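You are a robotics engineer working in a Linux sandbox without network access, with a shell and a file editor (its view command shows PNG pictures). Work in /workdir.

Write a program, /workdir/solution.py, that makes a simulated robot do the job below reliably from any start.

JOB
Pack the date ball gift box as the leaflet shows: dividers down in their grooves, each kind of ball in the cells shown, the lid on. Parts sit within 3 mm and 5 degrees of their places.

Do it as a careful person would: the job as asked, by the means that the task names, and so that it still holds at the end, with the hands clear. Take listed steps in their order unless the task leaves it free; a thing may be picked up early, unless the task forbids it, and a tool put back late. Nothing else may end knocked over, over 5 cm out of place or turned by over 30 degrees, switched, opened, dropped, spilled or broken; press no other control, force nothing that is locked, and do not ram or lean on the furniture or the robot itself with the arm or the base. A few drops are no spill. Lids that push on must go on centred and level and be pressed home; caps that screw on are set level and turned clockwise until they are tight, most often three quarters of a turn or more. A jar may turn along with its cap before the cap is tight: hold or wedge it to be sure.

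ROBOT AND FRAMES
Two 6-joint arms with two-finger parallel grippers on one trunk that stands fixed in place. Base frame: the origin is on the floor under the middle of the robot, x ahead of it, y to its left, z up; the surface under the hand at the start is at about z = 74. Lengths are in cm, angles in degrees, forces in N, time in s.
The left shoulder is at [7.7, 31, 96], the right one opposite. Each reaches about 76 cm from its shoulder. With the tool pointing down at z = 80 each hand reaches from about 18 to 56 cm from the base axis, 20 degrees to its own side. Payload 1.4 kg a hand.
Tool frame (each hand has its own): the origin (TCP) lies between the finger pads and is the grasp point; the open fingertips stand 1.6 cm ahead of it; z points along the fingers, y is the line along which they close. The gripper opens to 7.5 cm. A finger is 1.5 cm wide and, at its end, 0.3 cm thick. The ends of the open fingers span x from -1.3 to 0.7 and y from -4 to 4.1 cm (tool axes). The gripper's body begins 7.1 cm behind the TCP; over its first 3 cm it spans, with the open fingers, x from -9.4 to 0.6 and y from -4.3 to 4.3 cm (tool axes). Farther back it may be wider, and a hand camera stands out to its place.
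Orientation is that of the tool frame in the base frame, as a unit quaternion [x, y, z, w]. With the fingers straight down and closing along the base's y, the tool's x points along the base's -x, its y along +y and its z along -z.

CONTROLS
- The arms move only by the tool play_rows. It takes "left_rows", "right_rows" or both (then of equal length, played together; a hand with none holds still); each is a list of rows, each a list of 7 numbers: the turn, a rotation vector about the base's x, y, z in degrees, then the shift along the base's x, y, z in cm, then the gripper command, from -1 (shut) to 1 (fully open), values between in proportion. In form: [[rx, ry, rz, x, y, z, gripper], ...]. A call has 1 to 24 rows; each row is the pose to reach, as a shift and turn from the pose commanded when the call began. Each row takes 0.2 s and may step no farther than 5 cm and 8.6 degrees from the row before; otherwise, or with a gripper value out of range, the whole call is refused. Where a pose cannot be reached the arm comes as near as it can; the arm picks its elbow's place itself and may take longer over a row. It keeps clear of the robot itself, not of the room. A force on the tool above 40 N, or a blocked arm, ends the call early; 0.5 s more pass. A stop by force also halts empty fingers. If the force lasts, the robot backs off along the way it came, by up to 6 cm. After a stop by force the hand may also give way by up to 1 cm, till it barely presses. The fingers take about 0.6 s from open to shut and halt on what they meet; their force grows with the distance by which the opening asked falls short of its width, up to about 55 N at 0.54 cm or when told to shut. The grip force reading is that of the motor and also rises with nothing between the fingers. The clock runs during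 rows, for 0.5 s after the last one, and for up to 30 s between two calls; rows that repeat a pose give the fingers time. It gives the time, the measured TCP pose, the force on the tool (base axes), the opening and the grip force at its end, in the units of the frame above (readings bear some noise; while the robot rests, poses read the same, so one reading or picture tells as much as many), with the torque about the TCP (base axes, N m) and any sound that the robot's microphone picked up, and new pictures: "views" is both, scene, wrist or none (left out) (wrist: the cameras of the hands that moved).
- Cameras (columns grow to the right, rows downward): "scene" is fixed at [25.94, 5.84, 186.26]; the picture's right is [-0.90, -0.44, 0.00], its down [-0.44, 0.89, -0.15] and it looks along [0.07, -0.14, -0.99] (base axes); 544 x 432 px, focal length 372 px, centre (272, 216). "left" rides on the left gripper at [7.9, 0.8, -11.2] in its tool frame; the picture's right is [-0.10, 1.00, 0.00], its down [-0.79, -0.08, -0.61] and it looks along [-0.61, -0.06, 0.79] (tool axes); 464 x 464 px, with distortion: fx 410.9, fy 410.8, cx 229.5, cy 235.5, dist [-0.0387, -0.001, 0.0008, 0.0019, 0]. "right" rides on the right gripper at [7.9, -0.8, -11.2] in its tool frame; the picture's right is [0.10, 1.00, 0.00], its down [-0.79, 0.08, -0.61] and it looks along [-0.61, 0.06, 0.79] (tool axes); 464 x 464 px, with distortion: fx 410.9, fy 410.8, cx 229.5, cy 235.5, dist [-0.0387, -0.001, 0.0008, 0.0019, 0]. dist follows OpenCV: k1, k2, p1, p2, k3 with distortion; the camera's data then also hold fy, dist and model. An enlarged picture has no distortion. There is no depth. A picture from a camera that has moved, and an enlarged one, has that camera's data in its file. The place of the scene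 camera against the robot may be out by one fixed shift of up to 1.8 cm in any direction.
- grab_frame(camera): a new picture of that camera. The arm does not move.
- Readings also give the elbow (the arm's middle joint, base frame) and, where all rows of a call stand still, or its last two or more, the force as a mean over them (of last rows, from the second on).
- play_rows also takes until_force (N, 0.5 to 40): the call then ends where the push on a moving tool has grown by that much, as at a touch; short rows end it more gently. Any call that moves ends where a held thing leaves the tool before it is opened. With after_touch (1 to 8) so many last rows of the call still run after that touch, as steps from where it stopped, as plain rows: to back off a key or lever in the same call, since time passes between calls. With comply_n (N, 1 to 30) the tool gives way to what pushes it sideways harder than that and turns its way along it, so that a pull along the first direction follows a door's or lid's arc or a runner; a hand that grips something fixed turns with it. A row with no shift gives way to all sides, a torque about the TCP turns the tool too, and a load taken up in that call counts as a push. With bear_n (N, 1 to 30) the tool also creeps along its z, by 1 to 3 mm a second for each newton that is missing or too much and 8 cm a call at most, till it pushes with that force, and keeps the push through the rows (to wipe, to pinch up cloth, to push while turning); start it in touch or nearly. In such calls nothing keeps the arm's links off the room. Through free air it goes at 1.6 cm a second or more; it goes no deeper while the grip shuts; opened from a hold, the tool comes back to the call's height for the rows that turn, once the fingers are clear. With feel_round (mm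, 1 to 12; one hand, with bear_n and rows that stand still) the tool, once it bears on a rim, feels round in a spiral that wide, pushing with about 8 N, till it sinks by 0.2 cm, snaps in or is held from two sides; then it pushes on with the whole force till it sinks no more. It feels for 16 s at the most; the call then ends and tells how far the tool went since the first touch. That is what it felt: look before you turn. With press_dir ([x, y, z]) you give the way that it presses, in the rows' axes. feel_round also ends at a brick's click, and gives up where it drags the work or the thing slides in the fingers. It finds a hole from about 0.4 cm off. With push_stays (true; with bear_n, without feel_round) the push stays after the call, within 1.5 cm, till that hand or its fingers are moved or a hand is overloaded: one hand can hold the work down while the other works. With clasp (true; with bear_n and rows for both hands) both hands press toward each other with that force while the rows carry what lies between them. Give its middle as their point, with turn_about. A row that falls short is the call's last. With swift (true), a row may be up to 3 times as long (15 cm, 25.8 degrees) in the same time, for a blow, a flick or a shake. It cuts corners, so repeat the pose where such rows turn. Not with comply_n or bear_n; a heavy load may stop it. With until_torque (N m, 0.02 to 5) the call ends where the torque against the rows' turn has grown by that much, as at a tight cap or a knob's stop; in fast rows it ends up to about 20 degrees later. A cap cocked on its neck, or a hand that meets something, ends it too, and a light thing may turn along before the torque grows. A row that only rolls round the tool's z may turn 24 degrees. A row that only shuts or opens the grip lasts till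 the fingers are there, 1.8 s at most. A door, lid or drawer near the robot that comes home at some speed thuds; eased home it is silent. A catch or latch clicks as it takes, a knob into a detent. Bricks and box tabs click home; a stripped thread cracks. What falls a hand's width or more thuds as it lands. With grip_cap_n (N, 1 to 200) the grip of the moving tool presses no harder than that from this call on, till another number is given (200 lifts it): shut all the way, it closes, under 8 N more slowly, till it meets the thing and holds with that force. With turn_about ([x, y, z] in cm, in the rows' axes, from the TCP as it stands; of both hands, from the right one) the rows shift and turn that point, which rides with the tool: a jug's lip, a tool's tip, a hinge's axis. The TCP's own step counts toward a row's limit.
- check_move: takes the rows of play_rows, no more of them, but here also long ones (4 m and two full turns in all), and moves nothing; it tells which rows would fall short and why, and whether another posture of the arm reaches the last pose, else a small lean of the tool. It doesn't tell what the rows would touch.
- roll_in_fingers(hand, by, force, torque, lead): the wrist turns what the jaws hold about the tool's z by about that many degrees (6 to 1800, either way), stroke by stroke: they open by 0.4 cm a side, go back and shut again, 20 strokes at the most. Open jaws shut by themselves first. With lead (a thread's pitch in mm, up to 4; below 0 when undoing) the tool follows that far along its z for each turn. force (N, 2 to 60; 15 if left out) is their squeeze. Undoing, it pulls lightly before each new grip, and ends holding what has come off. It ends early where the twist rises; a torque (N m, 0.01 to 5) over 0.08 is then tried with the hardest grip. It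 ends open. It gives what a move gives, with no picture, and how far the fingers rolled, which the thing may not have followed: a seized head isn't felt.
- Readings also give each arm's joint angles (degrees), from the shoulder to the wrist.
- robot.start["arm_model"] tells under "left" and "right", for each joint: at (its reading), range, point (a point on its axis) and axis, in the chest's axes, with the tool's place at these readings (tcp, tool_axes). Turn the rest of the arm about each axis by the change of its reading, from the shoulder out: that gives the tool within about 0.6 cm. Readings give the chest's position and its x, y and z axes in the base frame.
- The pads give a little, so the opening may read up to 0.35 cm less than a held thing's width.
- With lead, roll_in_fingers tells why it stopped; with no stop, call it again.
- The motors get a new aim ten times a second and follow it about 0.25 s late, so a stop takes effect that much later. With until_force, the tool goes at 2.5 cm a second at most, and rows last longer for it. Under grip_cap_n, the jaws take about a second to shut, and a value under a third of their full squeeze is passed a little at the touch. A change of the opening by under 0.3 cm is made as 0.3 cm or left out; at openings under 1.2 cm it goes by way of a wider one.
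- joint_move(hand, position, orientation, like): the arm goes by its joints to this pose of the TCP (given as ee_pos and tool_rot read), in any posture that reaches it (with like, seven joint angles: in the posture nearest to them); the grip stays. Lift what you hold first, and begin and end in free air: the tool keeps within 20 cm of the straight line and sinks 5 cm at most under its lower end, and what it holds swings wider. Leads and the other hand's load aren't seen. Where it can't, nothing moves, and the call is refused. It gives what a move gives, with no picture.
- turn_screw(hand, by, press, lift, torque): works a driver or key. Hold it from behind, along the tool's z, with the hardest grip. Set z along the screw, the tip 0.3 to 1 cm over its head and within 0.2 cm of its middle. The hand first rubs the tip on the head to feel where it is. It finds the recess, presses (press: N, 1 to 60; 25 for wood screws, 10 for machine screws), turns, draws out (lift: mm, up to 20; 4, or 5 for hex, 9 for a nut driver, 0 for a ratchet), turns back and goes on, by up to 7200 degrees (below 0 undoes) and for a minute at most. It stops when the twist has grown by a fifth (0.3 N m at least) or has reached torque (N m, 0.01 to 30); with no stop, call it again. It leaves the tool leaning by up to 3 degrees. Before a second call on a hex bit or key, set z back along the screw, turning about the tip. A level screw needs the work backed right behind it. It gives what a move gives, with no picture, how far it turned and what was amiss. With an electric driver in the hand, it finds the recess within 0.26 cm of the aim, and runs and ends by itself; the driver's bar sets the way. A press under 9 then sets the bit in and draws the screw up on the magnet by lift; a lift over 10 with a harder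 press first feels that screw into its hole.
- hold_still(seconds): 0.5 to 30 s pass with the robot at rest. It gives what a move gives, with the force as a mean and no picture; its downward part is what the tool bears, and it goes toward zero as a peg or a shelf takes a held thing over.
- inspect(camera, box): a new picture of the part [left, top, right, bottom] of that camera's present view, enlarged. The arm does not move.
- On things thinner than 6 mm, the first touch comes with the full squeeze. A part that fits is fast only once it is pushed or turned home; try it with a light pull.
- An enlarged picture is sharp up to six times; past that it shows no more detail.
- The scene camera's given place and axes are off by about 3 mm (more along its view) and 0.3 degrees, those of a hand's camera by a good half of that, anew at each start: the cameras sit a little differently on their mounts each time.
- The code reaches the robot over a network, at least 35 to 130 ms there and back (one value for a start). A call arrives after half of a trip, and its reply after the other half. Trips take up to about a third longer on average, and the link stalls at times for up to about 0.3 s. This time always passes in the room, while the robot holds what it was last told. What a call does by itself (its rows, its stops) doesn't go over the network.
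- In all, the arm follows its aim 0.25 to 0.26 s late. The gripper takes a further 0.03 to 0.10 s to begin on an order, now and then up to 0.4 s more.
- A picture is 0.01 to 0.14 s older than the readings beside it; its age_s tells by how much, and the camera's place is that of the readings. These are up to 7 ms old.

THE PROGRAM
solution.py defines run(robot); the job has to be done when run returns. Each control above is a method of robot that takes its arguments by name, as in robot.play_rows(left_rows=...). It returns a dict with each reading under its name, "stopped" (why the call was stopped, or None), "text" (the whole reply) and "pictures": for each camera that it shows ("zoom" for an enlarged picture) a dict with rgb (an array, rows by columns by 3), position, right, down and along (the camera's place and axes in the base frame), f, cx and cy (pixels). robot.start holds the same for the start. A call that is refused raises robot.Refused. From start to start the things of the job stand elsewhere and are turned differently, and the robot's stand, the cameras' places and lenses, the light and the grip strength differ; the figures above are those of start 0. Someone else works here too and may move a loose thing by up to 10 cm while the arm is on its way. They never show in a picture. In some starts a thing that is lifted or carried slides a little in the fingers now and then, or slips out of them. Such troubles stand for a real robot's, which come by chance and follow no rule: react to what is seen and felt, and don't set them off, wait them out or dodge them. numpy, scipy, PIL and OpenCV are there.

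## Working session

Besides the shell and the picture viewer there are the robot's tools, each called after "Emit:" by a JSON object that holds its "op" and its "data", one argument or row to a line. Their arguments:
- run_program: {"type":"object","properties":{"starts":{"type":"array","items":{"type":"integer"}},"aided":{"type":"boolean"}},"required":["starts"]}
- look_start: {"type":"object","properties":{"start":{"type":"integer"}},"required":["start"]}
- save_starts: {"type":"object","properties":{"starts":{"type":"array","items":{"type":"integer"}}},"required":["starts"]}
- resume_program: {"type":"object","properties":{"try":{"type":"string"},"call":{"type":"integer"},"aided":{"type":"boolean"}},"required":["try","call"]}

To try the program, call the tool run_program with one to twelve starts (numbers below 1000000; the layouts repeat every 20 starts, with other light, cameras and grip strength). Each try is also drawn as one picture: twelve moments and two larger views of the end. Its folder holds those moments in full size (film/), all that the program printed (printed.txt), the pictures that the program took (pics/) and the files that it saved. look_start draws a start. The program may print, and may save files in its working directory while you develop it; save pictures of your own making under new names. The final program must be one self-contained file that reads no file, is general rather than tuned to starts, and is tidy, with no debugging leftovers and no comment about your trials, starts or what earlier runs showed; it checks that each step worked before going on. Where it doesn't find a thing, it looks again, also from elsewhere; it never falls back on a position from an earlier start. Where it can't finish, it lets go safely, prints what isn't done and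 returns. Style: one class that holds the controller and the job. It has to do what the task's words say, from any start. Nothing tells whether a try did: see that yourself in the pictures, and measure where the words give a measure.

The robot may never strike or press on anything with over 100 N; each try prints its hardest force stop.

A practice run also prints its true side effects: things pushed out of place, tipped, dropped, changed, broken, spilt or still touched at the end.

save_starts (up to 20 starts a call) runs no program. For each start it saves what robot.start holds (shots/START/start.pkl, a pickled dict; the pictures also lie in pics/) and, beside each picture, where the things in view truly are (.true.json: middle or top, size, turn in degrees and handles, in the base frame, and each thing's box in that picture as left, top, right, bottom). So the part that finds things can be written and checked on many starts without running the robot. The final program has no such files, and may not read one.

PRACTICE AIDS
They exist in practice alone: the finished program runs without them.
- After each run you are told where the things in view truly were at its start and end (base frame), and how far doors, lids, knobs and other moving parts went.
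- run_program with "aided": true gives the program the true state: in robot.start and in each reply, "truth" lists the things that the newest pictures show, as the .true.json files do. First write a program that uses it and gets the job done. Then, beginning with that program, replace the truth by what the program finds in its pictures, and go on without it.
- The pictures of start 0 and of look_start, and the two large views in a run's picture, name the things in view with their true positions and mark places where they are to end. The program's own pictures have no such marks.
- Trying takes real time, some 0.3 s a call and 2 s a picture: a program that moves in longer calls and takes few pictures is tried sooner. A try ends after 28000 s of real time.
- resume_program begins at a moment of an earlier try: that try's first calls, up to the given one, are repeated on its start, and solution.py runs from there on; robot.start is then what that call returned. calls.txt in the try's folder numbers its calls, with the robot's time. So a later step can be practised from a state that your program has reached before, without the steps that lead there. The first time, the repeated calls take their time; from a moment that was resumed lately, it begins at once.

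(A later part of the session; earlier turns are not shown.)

Emit:
{"op": "run_program", "data": {
  "starts": [40,44,47,48,50,52,53,54],
  "aided": true
}}

```text
start 40: the program ran to its end; ended at 1313 s after 831 calls; force stops 0; side effects: none; picture: runs/038_start40/film.png
truly, at the start (base frame, cm): wooden gift box middle [42.3, -14.3, 75.5], turned -84.0 degrees; long divider middle [42.2, -37.5, 76.3], turned -4.0 degrees; short divider middle [42.0, -40.6, 76.3], turned -4.0 degrees; short divider middle [41.7, -43.7, 76.3], turned -4.0 degrees; short divider middle [41.5, -46.8, 76.3], turned -4.0 degrees; short divider middle [41.3, -49.9, 76.3], turned -4.0 degrees; short divider middle [41.0, -53.0, 76.3], turned -4.0 degrees; coconut ball middle [54.0, 23.8, 76.0], turned -134.0 degrees; plain date ball middle [57.1, 18.1, 76.0], turned 174.0 degrees; sesame ball middle [35.6, 21.6, 76.0], turned -72.0 degrees; pistachio ball middle [42.1, 21.1, 76.0], turned -6.0 degrees; coconut ball middle [54.9, 29.7, 75.6], turned 33.0 degrees; plain date ball middle [40.9, 29.7, 75.6], turned 136.0 degrees; sesame ball middle [35.6, 15.4, 76.0], turned 110.0 degrees; pistachio ball middle [42.3, 15.7, 76.0], turned -67.0 degrees; coconut ball middle [42.5, 10.2, 76.0], turned -76.0 degrees
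truly, at the end (base frame, cm): wooden gift box middle [41.4, -14.5, 75.5], turned -84.0 degrees; long divider middle [41.4, -14.5, 75.9], turned 96.0 degrees; short divider middle [42.4, -23.6, 75.9], turned 6.0 degrees; short divider middle [41.9, -19.1, 75.9], turned 6.0 degrees; short divider middle [41.4, -14.6, 75.9], turned 6.0 degrees; short divider middle [41.0, -9.9, 75.9], turned 6.0 degrees; short divider middle [40.5, -5.4, 75.9], turned 6.0 degrees; coconut ball middle [44.4, -21.2, 76.4], turned 158.0 degrees; plain date ball middle [39.3, -17.1, 76.4], turned 131.0 degrees; sesame ball middle [39.8, -21.6, 76.4], turned -116.0 degrees; pistachio ball middle [40.3, -26.3, 76.4], turned -72.0 degrees; coconut ball middle [38.8, -12.5, 76.4], turned -19.0 degrees; plain date ball middle [44.8, -25.7, 76.4], turned 53.0 degrees; sesame ball middle [37.9, -3.4, 76.4], turned 93.0 degrees; pistachio ball middle [44.0, -16.6, 76.4], turned -97.0 degrees; coconut ball middle [42.5, -2.8, 76.4], turned -91.0 degrees
cpu 92 calls 831

start 44: the program ran to its end; ended at 1234 s after 808 calls; force stops 0; side effects: none; picture: runs/038_start44/film.png
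truly, at the start (base frame, cm): wooden gift box middle [41.4, -9.7, 75.5], turned -87.0 degrees; long divider middle [42.7, -30.7, 76.3], turned -4.0 degrees; short divider middle [42.5, -33.8, 76.3], turned -4.0 degrees; short divider middle [42.3, -36.9, 76.3], turned -4.0 degrees; short divider middle [42.1, -39.9, 76.3], turned -4.0 degrees; short divider middle [41.9, -43.0, 76.3], turned -4.0 degrees; short divider middle [41.7, -46.1, 76.3], turned -4.0 degrees; coconut ball middle [50.7, 28.2, 76.0], turned -124.0 degrees; plain date ball middle [57.2, 28.0, 76.0], turned -46.0 degrees; sesame ball middle [40.7, 20.6, 76.0], turned -128.0 degrees; pistachio ball middle [56.6, 34.5, 75.6], turned -108.0 degrees; coconut ball middle [48.4, 20.6, 76.0], turned -127.0 degrees; plain date ball middle [56.5, 19.2, 76.0], turned 1.0 degrees; sesame ball middle [40.9, 33.1, 75.7], turned -126.0 degrees; pistachio ball middle [33.3, 34.5, 75.6], turned 10.0 degrees; coconut ball middle [48.3, 14.4, 76.0], turned -8.0 degrees
truly, at the end (base frame, cm): wooden gift box middle [40.4, -10.1, 75.5], turned -87.0 degrees; long divider middle [40.3, -10.1, 75.9], turned 93.0 degrees; short divider middle [40.9, -19.2, 75.9], turned 3.0 degrees; short divider middle [40.6, -14.6, 75.9], turned 3.0 degrees; short divider middle [40.4, -10.1, 75.9], turned 4.0 degrees; short divider middle [40.1, -5.5, 75.9], turned 3.0 degrees; short divider middle [39.8, -0.9, 75.9], turned 3.0 degrees; coconut ball middle [37.9, -7.8, 76.4], turned -174.0 degrees; plain date ball middle [43.3, -21.5, 76.4], turned -117.0 degrees; sesame ball middle [42.4, -7.8, 76.4], turned -161.0 degrees; pistachio ball middle [38.8, -21.6, 76.4], turned 176.0 degrees; coconut ball middle [42.9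, -16.9, 76.4], turned -168.0 degrees; plain date ball middle [38.1, -12.5, 76.4], turned -45.0 degrees; sesame ball middle [37.3, 1.4, 76.4], turned -172.0 degrees; pistachio ball middle [37.5, -3.4, 76.4], turned -49.0 degrees; coconut ball middle [42.1, 1.6, 76.4], turned -24.0 degrees
cpu 93 calls 808

start 47: the program ran to its end; ended at 1391 s after 902 calls; force stops 0; side effects: none; picture: runs/038_start47/film.png
truly, at the start (base frame, cm): wooden gift box middle [37.7, 1.3, 75.5], turned -86.0 degrees; long divider middle [42.3, -22.6, 76.3], turned 10.0 degrees; short divider middle [42.8, -25.6, 76.3], turned 10.0 degrees; short divider middle [43.4, -28.7, 76.3], turned 10.0 degrees; short divider middle [43.9, -31.7, 76.3], turned 10.0 degrees; short divider middle [44.4, -34.8, 76.3], turned 10.0 degrees; short divider middle [45.0, -37.8, 76.3], turned 10.0 degrees; coconut ball middle [52.2, 44.9, 75.6], turned 164.0 degrees; plain date ball middle [52.0, 36.6, 76.0], turned -164.0 degrees; sesame ball middle [30.6, 36.6, 76.0], turned -72.0 degrees; pistachio ball middle [28.6, 44.3, 75.6], turned 144.0 degrees; coconut ball middle [37.4, 35.2, 76.0], turned 139.0 degrees; plain date ball middle [48.9, 30.2, 76.0], turned 88.0 degrees; sesame ball middle [38.1, 43.1, 75.6], turned -72.0 degrees; pistachio ball middle [30.9, 29.5, 76.0], turned -156.0 degrees; coconut ball middle [43.3, 24.4, 76.0], turned -8.0 degrees
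truly, at the end (base frame, cm): wooden gift box middle [37.0, 0.9, 75.5], turned -85.0 degrees; long divider middle [37.0, 0.9, 75.9], turned 95.0 degrees; short divider middle [37.7, -8.3, 75.9], turned 5.0 degrees; short divider middle [37.3, -3.7, 75.9], turned 5.0 degrees; short divider middle [37.0, 0.9, 75.9], turned 5.0 degrees; short divider middle [36.6, 5.4, 75.9], turned 5.0 degrees; short divider middle [36.2, 10.1, 75.9], turned 5.0 degrees; coconut ball middle [34.5, 3.1, 76.4], turned 108.0 degrees; plain date ball middle [34.7, -1.6, 76.4], turned 133.0 degrees; sesame ball middle [33.7, 12.1, 76.4], turned -129.0 degrees; pistachio ball middle [35.8, -10.9, 76.5], turned 21.0 degrees; coconut ball middle [39.7, -5.7, 76.4], turned 81.0 degrees; plain date ball middle [40.3, -10.6, 76.4], turned 36.0 degrees; sesame ball middle [35.4, -6.3, 76.4], turned -150.0 degrees; pistachio ball middle [34.2, 7.5, 76.4], turned 157.0 degrees; coconut ball middle [38.4, 12.5, 76.4], turned -29.0 degrees
cpu 103 calls 902

start 48: the program ran to its end; ended at 1419 s after 889 calls; force stops 0; side effects: none; picture: runs/038_start48/film.png
truly, at the start (base frame, cm): wooden gift box middle [32.2, -3.3, 75.5], turned -98.0 degrees; long divider middle [39.7, -27.1, 76.3], turned -5.0 degrees; short divider middle [39.5, -30.2, 76.3], turned -5.0 degrees; short divider middle [39.2, -33.3, 76.3], turned -5.0 degrees; short divider middle [39.0, -36.4, 76.3], turned -5.0 degrees; short divider middle [38.7, -39.5, 76.3], turned -5.0 degrees; short divider middle [38.5, -42.6, 76.3], turned -5.0 degrees; coconut ball middle [45.7, 38.9, 75.6], turned 21.0 degrees; plain date ball middle [43.6, 31.7, 76.0], turned 48.0 degrees; sesame ball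 middle [25.6, 31.6, 76.0], turned -72.0 degrees; pistachio ball middle [28.3, 38.1, 75.6], turned 88.0 degrees; coconut ball middle [37.9, 39.9, 75.6], turned -135.0 degrees; plain date ball middle [43.9, 25.2, 76.0], turned 88.0 degrees; sesame ball middle [25.6, 25.4, 76.0], turned 110.0 degrees; pistachio ball middle [31.7, 31.7, 76.0], turned -150.0 degrees; coconut ball middle [37.5, 29.3, 76.0], turned 175.0 degrees
truly, at the end (base frame, cm): wooden gift box middle [31.8, -3.8, 75.5], turned -97.0 degrees; long divider middle [31.7, -3.8, 75.9], turned 83.0 degrees; short divider middle [30.6, -12.9, 75.9], turned -7.0 degrees; short divider middle [31.2, -8.3, 75.9], turned -7.0 degrees; short divider middle [31.7, -3.8, 75.9], turned -7.0 degrees; short divider middle [32.3, 0.8, 75.9], turned -7.0 degrees; short divider middle [32.8, 5.4, 75.9], turned -7.0 degrees; coconut ball middle [29.9, -1.1, 76.4], turned -46.0 degrees; plain date ball middle [29.2, -5.8, 76.4], turned -16.0 degrees; sesame ball middle [28.6, -10.3, 76.4], turned 140.0 degrees; pistachio ball middle [28.0, -15.0, 76.4], turned -46.0 degrees; coconut ball middle [33.0, -10.8, 76.4], turned 145.0 degrees; plain date ball middle [32.6, -15.5, 76.4], turned 34.0 degrees; sesame ball middle [34.2, -1.7, 76.4], turned 131.0 degrees; pistachio ball middle [30.3, 3.6, 76.4], turned 149.0 degrees; coconut ball middle [35.4, 7.5, 76.4], turned 133.0 degrees
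cpu 92 calls 889

start 50: the program ran to its end; ended at 1030 s after 628 calls; force stops 0; side effects: none; picture: runs/038_start50/film.png
truly, at the start (base frame, cm): wooden gift box middle [32.2, -11.1, 75.5], turned -85.0 degrees; long divider middle [35.0, -30.7, 76.3], turned 4.0 degrees; short divider middle [35.2, -33.8, 76.3], turned 4.0 degrees; short divider middle [35.4, -36.9, 76.3], turned 4.0 degrees; short divider middle [35.6, -39.9, 76.3], turned 4.0 degrees; short divider middle [35.8, -43.0, 76.3], turned 4.0 degrees; short divider middle [36.0, -46.1, 76.3], turned 4.0 degrees; coconut ball middle [38.2, 26.3, 76.0], turned 96.0 degrees; plain date ball middle [23.6, 25.5, 76.0], turned 2.0 degrees; sesame ball middle [28.8, 27.1, 76.0], turned 101.0 degrees; pistachio ball middle [30.1, 33.1, 75.7], turned -120.0 degrees; coconut ball middle [43.8, 34.8, 75.6], turned -95.0 degrees; plain date ball middle [43.9, 20.2, 76.0], turned 88.0 degrees; sesame ball middle [25.6, 20.4, 76.0], turned 110.0 degrees; pistachio ball middle [32.3, 20.7, 76.0], turned -67.0 degrees; coconut ball middle [38.5, 20.9, 76.0], turned 1.0 degrees
truly, at the end (base frame, cm): wooden gift box middle [31.5, -11.6, 75.5], turned -84.0 degrees; long divider middle [31.5, -11.6, 75.9], turned 96.0 degrees; short divider middle [32.4, -20.7, 75.9], turned 6.0 degrees; short divider middle [32.0, -16.2, 75.9], turned 6.0 degrees; short divider middle [31.4, -11.6, 75.9], turned 6.0 degrees; short divider middle [31.0, -7.0, 75.9], turned 6.0 degrees; short divider middle [30.6, -2.4, 75.9], turned 6.0 degrees; coconut ball middle [32.6, 0.2, 76.4], turned 54.0 degrees; plain date ball middle [35.0, -23.0, 76.4], turned -66.0 degrees; sesame ball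 middle [28.0, -0.4, 76.4], turned 52.0 degrees; pistachio ball middle [30.4, -23.5, 76.4], turned 118.0 degrees; coconut ball middle [34.4, -18.3, 76.4], turned -162.0 degrees; plain date ball middle [44.1, 20.4, 76.0], turned 87.0 degrees; sesame ball middle [33.3, -8.9, 76.4], turned 139.0 degrees; pistachio ball middle [28.4, -4.8, 76.4], turned -106.0 degrees; coconut ball middle [29.3, -14.0, 76.4], turned -45.0 degrees
Stopped: not all balls could be found and taken. Not done: the near row, the lid.
 cpu 89 calls 628

start 52: the program ran to its end; ended at 552 s after 351 calls; force stops 0; side effects: none; picture: runs/038_start52/film.png
truly, at the start (base frame, cm): wooden gift box middle [33.1, -8.7, 75.5], turned -91.0 degrees; long divider middle [38.0, -32.3, 76.3], turned -3.0 degrees; short divider middle [37.9, -35.4, 76.3], turned -3.0 degrees; short divider middle [37.7, -38.5, 76.3], turned -3.0 degrees; short divider middle [37.5, -41.6, 76.3], turned -3.0 degrees; short divider middle [37.3, -44.7, 76.3], turned -3.0 degrees; short divider middle [37.1, -47.8, 76.3], turned -3.0 degrees; coconut ball middle [38.2, 26.3, 76.0], turned 96.0 degrees; plain date ball middle [31.5, 15.4, 76.0], turned 130.0 degrees; sesame ball middle [25.3, 29.2, 76.0], turned 115.0 degrees; pistachio ball middle [44.1, 25.6, 76.0], turned -165.0 degrees; coconut ball middle [37.2, 19.9, 76.0], turned -77.0 degrees; plain date ball middle [43.9, 20.2, 76.0], turned 87.0 degrees; sesame ball middle [25.6, 20.4, 76.0], turned 110.0 degrees; pistachio ball middle [41.8, 34.8, 75.6], turned 31.0 degrees; coconut ball middle [38.3, 14.4, 76.0], turned -8.0 degrees
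truly, at the end (base frame, cm): wooden gift box middle [32.3, -9.3, 75.5], turned -91.0 degrees; long divider middle [32.3, -9.3, 75.9], turned 89.0 degrees; short divider middle [32.2, -18.5, 75.9], turned 0.0 degrees; short divider middle [32.2, -13.9, 75.9], turned 0.0 degrees; short divider middle [32.3, -9.3, 75.9], turned 0.0 degrees; short divider middle [32.3, -4.7, 75.9], turned 0.0 degrees; short divider middle [32.4, -0.1, 75.9], turned -1.0 degrees; coconut ball middle [38.2, 26.3, 76.0], turned 96.0 degrees; plain date ball middle [34.6, -2.4, 76.4], turned 110.0 degrees; sesame ball middle [25.3, 29.2, 76.0], turned 115.0 degrees; pistachio ball middle [44.1, 25.6, 76.0], turned -165.0 degrees; coconut ball middle [37.2, 19.9, 76.0], turned -77.0 degrees; sesame ball middle [25.6, 20.4, 76.0], turned 110.0 degrees; pistachio ball middle [41.8, 34.8, 75.6], turned 31.0 degrees; coconut ball middle [34.7, 2.2, 76.4], turned -27.0 degrees; plain date ball middle [44.3, 14.2, 76.0], turned -83.0 degrees
FAILED ValueError('True is not in list')
cpu 48 calls 351

start 53: the program ran to its end; ended at 1005 s after 662 calls; force stops 0; side effects: none; picture: runs/038_start53/film.png
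truly, at the start (base frame, cm): wooden gift box middle [42.1, -1.3, 75.5], turned -90.0 degrees; long divider middle [44.8, -21.2, 76.3], turned 4.0 degrees; short divider middle [45.0, -24.3, 76.3], turned 4.0 degrees; short divider middle [45.2, -27.4, 76.3], turned 4.0 degrees; short divider middle [45.4, -30.5, 76.3], turned 4.0 degrees; short divider middle [45.6, -33.6, 76.3], turned 4.0 degrees; short divider middle [45.8, -36.7, 76.3], turned 4.0 degrees; coconut ball middle [51.2, 35.6, 76.0], turned 100.0 degrees; plain date ball middle [57.0, 36.5, 76.0], turned 84.0 degrees; sesame ball middle [39.4, 44.9, 75.6], turned -13.0 degrees; pistachio ball middle [42.1, 36.1, 76.0], turned -6.0 degrees; coconut ball middle [44.9, 43.6, 75.6], turned -76.0 degrees; plain date ball middle [53.0, 43.1, 75.7], turned -18.0 degrees; sesame ball middle [34.5, 28.1, 76.0], turned 38.0 degrees; pistachio ball middle [43.7, 31.1, 76.0], turned 8.0 degrees; coconut ball middle [48.3, 24.4, 76.0], turned -8.0 degrees
truly, at the end (base frame, cm): wooden gift box middle [41.3, -1.7, 75.5], turned -90.0 degrees; long divider middle [41.2, -1.7, 75.9], turned 90.0 degrees; short divider middle [41.2, -10.9, 75.9], turned 0.0 degrees; short divider middle [41.2, -6.3, 75.9], turned 0.0 degrees; short divider middle [41.3, -1.7, 75.9], turned 0.0 degrees; short divider middle [41.2, 2.9, 75.9], turned 0.0 degrees; short divider middle [41.3, 7.4, 75.9], turned 0.0 degrees; coconut ball middle [43.6, -8.5, 76.4], turned 47.0 degrees; plain date ball middle [43.4, -13.3, 76.4], turned 23.0 degrees; sesame ball middle [38.8, -8.6, 76.4], turned -86.0 degrees; pistachio ball middle [39.0, -13.4, 76.4], turned -67.0 degrees; coconut ball middle [39.0, 0.6, 76.4], turned -134.0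 degrees; plain date ball middle [38.7, -4.0, 76.4], turned -70.0 degrees; sesame ball middle [43.4, 0.5, 76.4], turned 2.0 degrees; pistachio ball middle [38.9, 5.3, 76.4], turned -28.0 degrees; coconut ball middle [43.4, 9.9, 76.4], turned -29.0 degrees
cpu 82 calls 662

start 54: the program ran to its end; ended at 1206 s after 761 calls; force stops 0; side effects: none; picture: runs/038_start54/film.png
truly, at the start (base frame, cm): wooden gift box middle [37.6, 0.5, 75.5], turned -88.0 degrees; long divider middle [41.2, -20.2, 76.3], turned -3.0 degrees; short divider middle [41.0, -23.3, 76.3], turned -3.0 degrees; short divider middle [40.9, -26.4, 76.3], turned -3.0 degrees; short divider middle [40.8, -29.5, 76.3], turned -3.0 degrees; short divider middle [40.6, -32.6, 76.3], turned -3.0 degrees; short divider middle [40.5, -35.7, 76.3], turned -3.0 degrees; coconut ball middle [43.2, 36.3, 76.0], turned 96.0 degrees; plain date ball middle [35.6, 44.2, 75.6], turned -76.0 degrees; sesame ball middle [48.5, 44.6, 75.6], turned 3.0 degrees; pistachio ball middle [42.3, 44.2, 75.6], turned 139.0 degrees; coconut ball middle [43.4, 30.6, 76.0], turned -127.0 degrees; plain date ball middle [50.4, 38.0, 76.0], turned 77.0 degrees; sesame ball middle [30.6, 30.4, 76.0], turned 110.0 degrees; pistachio ball middle [28.0, 44.5, 75.6], turned -175.0 degrees; coconut ball middle [51.6, 29.8, 76.0], turned -160.0 degrees
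truly, at the end (base frame, cm): wooden gift box middle [36.8, -0.3, 75.5], turned -88.0 degrees; long divider middle [36.7, -0.3, 75.9], turned 92.0 degrees; short divider middle [37.1, -9.5, 75.9], turned 2.0 degrees; short divider middle [36.9, -4.8, 75.9], turned 2.0 degrees; short divider middle [36.7, -0.3, 75.9], turned 2.0 degrees; short divider middle [36.5, 4.3, 75.9], turned 3.0 degrees; short divider middle [36.4, 9.0, 75.9], turned 2.0 degrees; coconut ball middle [34.4, 2.0, 76.4], turned 42.0 degrees; plain date ball middle [39.8, -11.7, 76.4], turned -151.0 degrees; sesame ball middle [34.6, -7.3, 76.4], turned -67.0 degrees; pistachio ball middle [34.8, -11.7, 76.4], turned 63.0 degrees; coconut ball middle [38.5, 11.3, 76.4], turned -149.0 degrees; plain date ball middle [34.6, -2.7, 76.4], turned 20.0 degrees; sesame ball middle [33.8, 11.2, 76.4], turned 75.0 degrees; pistachio ball middle [34.1, 6.5, 76.4], turned 116.0 degrees; coconut ball middle [39.4, -7.2, 76.4], turned 156.0 degrees
cpu 84 calls 761
```

```bash
cd /workdir && python3 summ.py 38
```

```text
038_start40 15:D0(98 p3 2N) 113:D1(41 2N) 154:D2(47 2N) 201:D3(40 2N) 241:D4(35 2N) 276:D5(40 2N) 316:B2r21(27 0.07) 343:B0l28(30 0.12/0.03) 373:B1l35(24 0.21) 397:B3r35(26 0.12/0.09) 423:R0(15) 438:B4r28(33 0.06/0.02) 471:R1(19) 490:B5r28(25 0.12/0.09) 515:B6l21(27 0.11/0.01) 542:B7l28(21 0.09) 563:B8l35(22 0.16/0.09) 585:B9l35(34 0.13/0.09) 619:B10r35(9 !2 miss) 628:R3(17) 645:B11r28(23 miss) 668:B11r14(20 !3 miss) 688:B11r28(41 !1 0.65/0.75 0.17/0.12) 729:R2(14) 743:B10r35(35 0.02/0.03) 778:LID(53 p2 2N)
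038_start44 15:D0(64 2N) 79:D1(32 2N) 111:D2(39 2N) 150:D3(45 2N) 195:D4(35 2N) 230:D5(49 11N) 279:B0l14(48 0.84/0.98 0.13/0.09) 327:B1l21(39 0.05) 366:B2l35(32 0.19/0.21) 398:B3l35(22 0.11) 420:B4l35(22 0.14/0.17) 442:R1(14) 456:B5r35(41 0.04/0.11) 497:B6l7(47 0.49/0.60 0.09/0.24) 544:B7l14(28 0.11/0.26) 572:B8l28(21 0.09/0.15) 593:B9l35(25 0.15/0.12) 618:B10l35(25 0.19) 643:R3(18) 661:B11r35(87 0.73/0.79 0.81/0.79 0.41/0.50 0.05/0.14) 748:LID(60 p2 2N)
038_start47 14:D0(60 2N) 74:D1(35 2N) 109:D2(36 2N) 145:D3(38 5N) 183:D4(46 8N) 229:D5(58 5N) 287:B0l0(22 0.07/0.13) 309:B2l7(32 0.13) 341:B1l7(18 !1 miss) 359:B1l7(21 !1) 380:B1l7(39 0.34/0.30 0.22/0.31) 419:B3l14(86 0.28 0.29 0.31 0.26) 505:B4l28(27 0.23/0.21) 532:B5l35(23 0.23/0.24) 555:B7l0(45 0.81/0.81 0.11/0.12) 600:B6l0(32 0.11/0.06) 632:B9l14(31 0.21/0.24) 663:B10l21(42 0.36/0.44 0.25/0.15) 705:B11l28(97 !1 0.75/0.73 0.38/0.39 0.20/0.17) 802:B8l21(19 miss) 821:B8l35(27 0.12/0.11) 848:LID(54 p2 2N)
038_start48 15:D0(50 2N !3) 65:D1(39 2N) 104:D2(49 2N) 153:D3(44 2N) 197:D4(57 p3 2N) 254:D5(49 2N) 303:B0l0(23 0.13/0.18) 326:B1l0(48 0.57 0.12/0.18) 374:B2l7(30 0.19/0.19) 404:B3l14(71 0.38 0.28 0.08) 475:B4l21(40 0.21/0.28) 515:B5l35(23 0.06/0.08) 538:B6l0(23 0.23) 561:B7l0(52 0.27/0.31 0.22/0.28) 613:B8l0(66 !2 0.73/0.76 0.16/0.17) 679:B9l7(29 !1 0.04/0.06) 708:B10l21(96 0.73/0.77 0.61/0.68 0.11/0.10) 804:B11l28(28 !1 0.12/0.14) 832:LID(57 p2 2N)
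038_start50 15:D0(52 2N) 67:D1(30 2N) 97:D2(36 2N) 133:D3(29 2N) 162:D4(31 2N) 193:D5(43 2N) 236:B0l7(28 0.09/0.12) 264:B1l14(27 0.16) 291:B2l21(28 0.26/0.30) 319:B3r35(29 0.10) 348:B4l35(26 0.14/0.14) 374:B5r35(27 0.18/0.20) 401:B6l0(22 0.11/0.01) 423:B7l7(21 0.19/0.20) 444:B9l28(39 0.13/0.20) 483:B10l28(29 0.10) 512:B11l35(19 !1 miss) 531:B11l35(97 0.22/0.22)
   Stopped: not all balls could be found and taken. Not done: the near row, the lid.
038_start52 15:D0(43 2N) 58:D1(36 2N) 94:D2(33 2N) 127:D3(36 2N) 163:D4(29 2N) 192:D5(58 2N) 250:B0l7(27 0.05/0.11) 277:B1l14(65 !2 0.46/0.13) 342:rescue(9)
   ValueError: True is not in list
038_start53 15:D0(49 2N) 64:D1(42 2N) 106:D2(28 2N) 134:D3(35 2N) 169:D4(36 2N) 205:D5(39 2N) 244:B0l14(28 0.25/0.22) 272:B2l21(28 0.13/0.14) 300:B1l21(22 0.19/0.20) 322:B3l28(24 0.22) 346:B4l35(21 0.07/0.10) 367:B5l35(22 0.17/0.22) 389:B6l0(30 0.21) 419:B7l7(25 0.15/0.14) 444:B8l14(45 0.72/0.78 0.03/0.00) 489:B10l28(33 0.21/0.20) 522:B9l21(15 miss) 537:B9l21(18 miss) 555:B9l21(30 0.18/0.30) 585:B11l35(34 0.21/0.20) 619:LID(43 p2 2N)
038_start54 15:D0(34 2N) 49:D1(38 2N) 87:D2(28 2N) 115:D3(46 2N) 161:D4(39 2N) 200:D5(44 2N) 244:B0l0(62 0.75/0.94 0.28/0.21 0.04/0.10) 306:B2l14(31 0.04/0.12) 337:B1l14(28 0.14/0.13) 365:B3l21(33 0.21) 398:B4l28(26 0.17/0.11) 424:B5l35(37 0.21/0.30) 461:B6l0(62 0.91/1.05 0.29/0.24 0.22/0.32) 523:B7l0(27 0.10/0.06) 550:B8l7(49 0.45/0.43 0.04/0.03) 599:B9l14(27 0.05/0.03) 626:B10l21(53 0.77/0.80 0.13/0.19) 679:B11l28(38 0.19/0.21) 717:LID(44 p2 2N)
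```

```bash
cd /workdir; for s in 40 47 48 50 52 53; do echo == $s; grep -E '^( !!|took False|missed|watch failed|== rescue|Stopped)' runs/038_start$s/dev.txt | cut -c1-190 | head -14; done; grep ^surveyed runs/038_start50/dev.txt | cut -c1-200 | head -5
```

```text
== 40
 !! 620 play_rows None ['left hand out of reach, approached as far as the arm can: row 6 (row 6: joint 3 at its end (1 is at the shoulder); short by 2.1 cm and 2.0 degrees)']
 !! 621 play_rows None ['right hand out of reach, approached as far as the arm can: row 6 (row 6: the arm would meet the other arm; short by 1.6 cm and 0.0 degrees)']
missed 622
took False width 4.9 force 3.0 in hand [35.36 22.32 75.85]
took False width 4.8 force 0.2 in hand [35.42 10.69 76.24]
took False width 4.77 force 0.0 in hand [35.47 10.76 76.22]
 !! 684 play_rows None ["right hand out of reach, approached as far as the arm can: row 5 (row 5: the arm can't take that pose from this posture; short by 1.0 cm and 0.0 degrees)"]
 !! 685 play_rows None ['left hand out of reach, approached as far as the arm can: row 11 (row 11: the arm would meet the other arm; short by 2.9 cm and 1.0 degrees)']
 !! 687 play_rows None ['left hand out of reach, approached as far as the arm can: row 2 (row 2: the arm would meet the other arm; short by 2.5 cm and 3.0 degrees)']
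 !! 689 play_rows None ['left hand out of reach, approached as far as the arm can: row 1 (row 1: the arm would meet the other arm; short by 2.2 cm and 1.0 degrees)']
== 47
 !! 352 play_rows stopped in row 3 (left hand): the held thing left the tool; the commanded pose is now the measured one ['stopped in row 3 (left hand): the held thing left the tool; the com
took False width 0.0 force 6.9 in hand [-0.14  0.    1.07]
 !! 372 play_rows stopped in row 5 (left hand): the held thing left the tool; the commanded pose is now the measured one ['stopped in row 5 (left hand): the held thing left the tool; the com
 !! 708 play_rows None ["left hand out of reach, approached as far as the arm can: row 8 (row 8: the arm would meet the robot's body; short by 0.4 cm and 2.0 degrees)"]
took False width 4.84 force 0.0 in hand [49.3  45.59 75.34]
== 48
 !! 16 play_rows None ["right hand out of reach, approached as far as the arm can: row 10 (row 10: the arm would meet the robot's body; short by 0.4 cm and 0.0 degrees)"]
 !! 17 play_rows None ["right hand out of reach, approached as far as the arm can: row 2 (row 2: the arm would meet the robot's body; short by 2.5 cm and 0.0 degrees)"]
 !! 35 play_rows None ["left hand out of reach, approached as far as the arm can: row 12 (row 12: the arm would meet the robot's body; short by 3.1 cm and 3.0 degrees)"]
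 !! 637 play_rows None ["right hand out of reach, approached as far as the arm can: row 12 (row 12: the arm would meet the robot's body; short by 2.6 cm and 4.0 degrees)"]
 !! 638 play_rows None ["right hand out of reach, approached as far as the arm can: row 5 (row 5: the arm would meet the robot's body; short by 1.6 cm and 2.0 degrees)"]
 !! 688 play_rows None ["right hand out of reach, approached as far as the arm can: row 1 (row 1: the arm would meet the robot's body; short by 0.4 cm and 1.0 degrees)"]
 !! 807 play_rows None ["left hand out of reach, approached as far as the arm can: row 10 (row 10: the arm would meet the robot's body; short by 1.3 cm and 8.0 degrees)"]
== 50
 !! 524 play_rows stopped in row 3 (left hand): the held thing left the tool; the commanded pose is now the measured one ['stopped in row 3 (left hand): the held thing left the tool; the com
took False width 2.2 force 0.0 in hand [-0.18  0.    1.2 ]
Stopped: not all balls could be found and taken. Not done: the near row, the lid.
== 52
 !! 326 play_rows None ["left hand out of reach, approached as far as the arm can: row 7 (row 7: the arm would meet the robot's body; short by 2.1 cm and 2.0 degrees)"]
 !! 327 play_rows None ["left hand out of reach, approached as far as the arm can: row 5 (row 5: the arm would meet the robot's body; short by 1.9 cm and 1.0 degrees)"]
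== rescue
== 53
took False width 0.65 force 0.0 in hand [0.06 0.   1.21]
took False width 1.29 force 0.1 in hand [-0.05  0.    1.25]
surveyed 12 [(1, 44, 21), (1, 44, 15), (3, 32, 15), (3, 32, 22), (2, 23, 35), (1, 24, 26), (2, 29, 28), (0, 38, 27), (2, 26, 21), (3, 30, 34), (1, 39, 22), (0, 43, 35)]
surveyed 2 [(3, 30, 34), (1, 44, 21)]
surveyed 1 [(1, 44, 21)]
surveyed 1 [(1, 44, 21)]
surveyed 1 [(1, 44, 21)]
```

```bash
cd /workdir && awk '/== checkpoint 277/{f=1} f' runs/038_start52/dev.txt | grep -vE '^ fit|^ pin' | cut -c1-170 | head -60
```

```text
== checkpoint 277
== place_ball 14 1
take left plain date [31.24 16.94 75.85] 14
  l c278 dq[-15.19 -30.8   40.21 -16.76  -0.22   0.27] err[ 0.2   0.31  0.15 -0.35  0.08  0.15] xyz[-0.05 -0.07 -0.19] sd -0.32 0.81
  l c280 dq[  0.38   6.59   3.77 -10.46   0.07   0.43] err[ 0.11  0.16 -0.39  0.29  0.18  0.34] xyz[ 0.09 -0.08  0.06] sd -0.36 0.78
  l c282 dq[-0.04  7.32  0.63 -7.99 -0.11 -0.28] err[-0.04 -0.13  0.15 -0.08 -0.07  0.05] xyz[-0.04  0.02  0.01] sd -0.32 0.8
  l c285 dq[-0.   -7.68 -3.31 10.99 -0.   -0.  ] err[-0.05 -0.39  0.29 -0.04  0.03 -0.01] xyz[-0.06  0.07  0.08] sd -0.19 0.72
took True width 3.13 force 6.3 in hand [-0.2   0.    1.06]
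  r c286 dq[-12.22  -2.43   0.87   6.78  -2.46 -13.18] err[-0.1  -0.52 -0.37  0.46 -0.21 -0.33] xyz[-0.03  0.01  0.36] sd -0.14 0.66
  l c287 dq[ 18.91  26.94 -41.74  15.04  -0.23  -1.19] err[-0.12 -0.11  0.33  0.19 -0.2  -0.2 ] xyz[-0.13  0.22 -0.06] sd -0.16 0.75
align 3.38 [-0.96  0.13  0.  ]
  l c291 dq[0.   0.   0.   0.   0.23 0.  ] err[-0.12 -0.   -0.01 -0.06  0.02 -0.02] xyz[0.09 0.04 0.  ] sd -0.15 0.75
  l c292 dq[ 0.    2.38  0.   -2.15 -0.62  0.  ] err[ 0.08 -0.35 -0.03 -0.24  0.39  0.01] xyz[ 0.18 -0.13  0.27] sd -0.04 0.82
align 1.43 [0.07 0.15 0.  ]
  l c293 dq[ 0.   -0.02 -0.25  0.    0.11  0.  ] err[-0.07 -0.07  0.    0.05  0.12 -0.01] xyz[0.06 0.06 0.05] sd -0.02 0.8
  l c294 dq[ 0.    0.37  0.4   0.   -0.72  0.  ] err[ 0.03  0.06  0.12 -0.1  -0.1   0.  ] xyz[-0.07  0.   -0.09] sd -0.04 0.79
align 0.94 [-0.04  0.01  0.  ]
align 0.98 [-0.02 -0.07  0.  ]
  l c297 dq[0.   0.98 0.   0.   0.   0.  ] err[-0.17  0.22 -0.06  0.05 -0.05 -0.15] xyz[ 0.06  0.12 -0.14] sd -0.04 0.79
  l c299 dq[-0.   -4.14 -3.92  8.06 -0.   -0.  ] err[-0.01  0.46  0.15 -0.24  0.   -0.  ] xyz[-0.05  0.07 -0.39] sd -0.18 0.88
rests 0.7142762274853548 [-0.33  0.32  0.48] true [-0.12  0.04  0.  ]
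gather 1 [-0.33  0.32  0.48]
  l c304 dq[-89.8  -24.67  -1.52  38.06   1.8  -42.44] err[-0.24  0.57 -1.07  0.66 -0.42 -0.35] xyz[0.11 0.13 0.13] sd -0.35 0.77
  r c305 dq[ 39.2   65.49 -42.28  -6.61  30.18  60.07] err[-0.08 -0.46  0.81 -0.38 -0.18 -0.27] xyz[-0.12 -0.15 -0.  ] sd 0.0 0.76
  l c306 dq[ 60.64 -32.32  42.95 -32.77 -26.23  -1.  ] err[ 0.11 -0.31  0.58 -0.18  0.05 -0.01] xyz[-0.19  0.03 -0.17] sd -0.25 0.83
align 3.9 [-1.35  0.22  0.  ]
  r c310 dq[ 0.    0.    0.    0.   -0.12  0.  ] err[-0.05 -0.16  0.17 -0.01 -0.09 -0.06] xyz[-0.03 -0.04  0.05] sd 0.0 0.76
  r c311 dq[ 0.    2.65  0.   -2.86  0.69  0.  ] err[ 0.05 -0.15 -0.31  0.05  0.09  0.01] xyz[0.14 0.15 0.21] sd 0.05 0.79
align 1.35 [-0.02 -0.03  0.  ]
align 1.29 [-0.01  0.04 -0.  ]
  r c314 dq[0.   1.29 0.   0.   0.   0.  ] err[-0.1  -0.14  0.01 -0.02 -0.1  -0.05] xyz[ 0.06 -0.    0.09] sd 0.05 0.79
  r c317 dq[-0.   -3.77 -4.22  7.99 -0.   -0.  ] err[ 0.04  0.37 -0.12 -0.12  0.08 -0.1 ] xyz[ 0.03  0.03 -0.21] sd -0.06 0.86
  r c319 dq[-89.63 -35.27  12.69  22.02   0.2  -41.84] err[ 0.15 -0.16  0.2   0.2  -0.11  0.14] xyz[-0.04  0.2  -0.01] sd -0.02 0.89
  l c320 dq[ 43.85  57.46 -72.52  31.81  34.49 105.48] err[-0.09 -0.11  0.07 -0.02 -0.26 -0.09] xyz[-0.02  0.01  0.06] sd -0.21 0.85
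  l c322 dq[-44.36 -67.01  64.5   -0.67  -5.53 -44.44] err[ 0.8  -0.38 -0.63 -0.47  0.22  0.77] xyz[ 0.31 -0.3   0.33] sd -0.09 0.77
  l c324 dq[ -8.89  25.63 -18.18  -6.2   -1.54  -8.81] err[-0.26  0.07  0.57 -0.27  0.06 -0.07] xyz[-0.07  0.15 -0.27] sd -0.11 0.76
 !! 326 play_rows None ["left hand out of reach, approached as far as the arm can: row 7 (row 7: the arm would meet the robot's body; short by 2.1 cm and 2.0 degrees)"]
  l c326 dq[-14.83 -68.2   43.12  11.02 -10.95 -29.1 ] err[ 13.24  24.38  -7.68 -14.47   7.15  17.18] xyz[ 7.28 -1.09  2.38] sd -0.11 0.76
 !! 327 play_rows None ["left hand out of reach, approached as far as the arm can: row 5 (row 5: the arm would meet the robot's body; short by 1.9 cm and 1.0 degrees)"]
  l c327 dq[-13.24 -24.38   7.68  14.47  -7.15 -17.18] err[  8.34  27.95  -7.52 -18.23   4.44  11.59] xyz[ 9.   -0.58  1.92] sd -0.11 0.76
  l c329 dq[-26.24  26.   -24.26  10.86   1.28 -15.14] err[ 0.16 -1.03  2.66 -0.23 -0.33 -0.21] xyz[-0.82 -0.49 -0.81] sd -0.11 0.76
  l c331 dq[ 67.67  12.8  -12.47  -0.92  10.54  67.28] err[-0.53  0.46 -1.02  0.85  0.33 -0.65] xyz[0.28 0.23 0.26] sd -0.25 0.67
  l c333 dq[33.51  3.2  -2.7   3.44  2.65 33.85] err[ 0.38  0.51 -1.87  1.76  0.36  0.58] xyz[-0.07 -0.04  0.59] sd -0.25 0.67
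  l c335 dq[ -5.99  29.53 -36.07  -0.03 -10.08 -78.4 ] err[-0.37 -0.38 -0.93  0.66  0.29 -0.12] xyz[0.31 0.13 0.63] sd -0.13 0.74
  l c337 dq[-29.19  -3.78   7.02  -0.82   6.16  42.6 ] err[ 0.22  0.27 -0.69  0.15  0.22  0.3 ] xyz[ 0.08 -0.2   0.12] sd -0.21 0.69
  l c339 dq[ 15.2   25.99 -35.56   1.79   1.86 -11.39] err[ 0.17  0.14 -1.3   0.42  0.19 -0.16] xyz[ 0.01 -0.17  0.45] sd -0.25 0.66
  l c341 dq[  7.2   -3.37  16.52 -21.98 -10.46 -31.35] err[-0.02 -0.98  0.78 -0.03  0.04 -0.04] xyz[-0.07  0.21  0.44] sd -0.03 0.8
== checkpoint 342
== rescue
  l c343 dq[-3.62 -9.08 10.54 18.65 10.26 61.68] err[ 0.05  0.44 -1.52  0.38 -0.08  0.02] xyz[ 0.12 -0.36  0.33] sd -0.16 0.89
gather 1 [ 0.57  0.25 -0.7 ]
  l c347 dq[-14.85   0.55  34.01 -43.11  -7.57 -56.26] err[-0.06 -0.85  0.15  0.67  0.48  0.17] xyz[0.01 0.24 0.53] sd 0.05 1.03
  r c348 dq[ 49.85 -29.66  36.09 -22.57 -30.28 -18.36] err[ 0.2  -0.43 -0.67  0.17  0.41  0.56] xyz[ 0.15 -0.01  0.46] sd 0.11 0.81
Traceback (most recent call last):
  File "solution.py", line 1601, in run
    exec(SCRIPT, {**globals(), "P": P}) if SCRIPT else P.pack()
                                                       ~~~~~~^^
  File "solution.py", line 1458, in pack
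    steps[0][1]()
    ~~~~~~~~~~~^^
```

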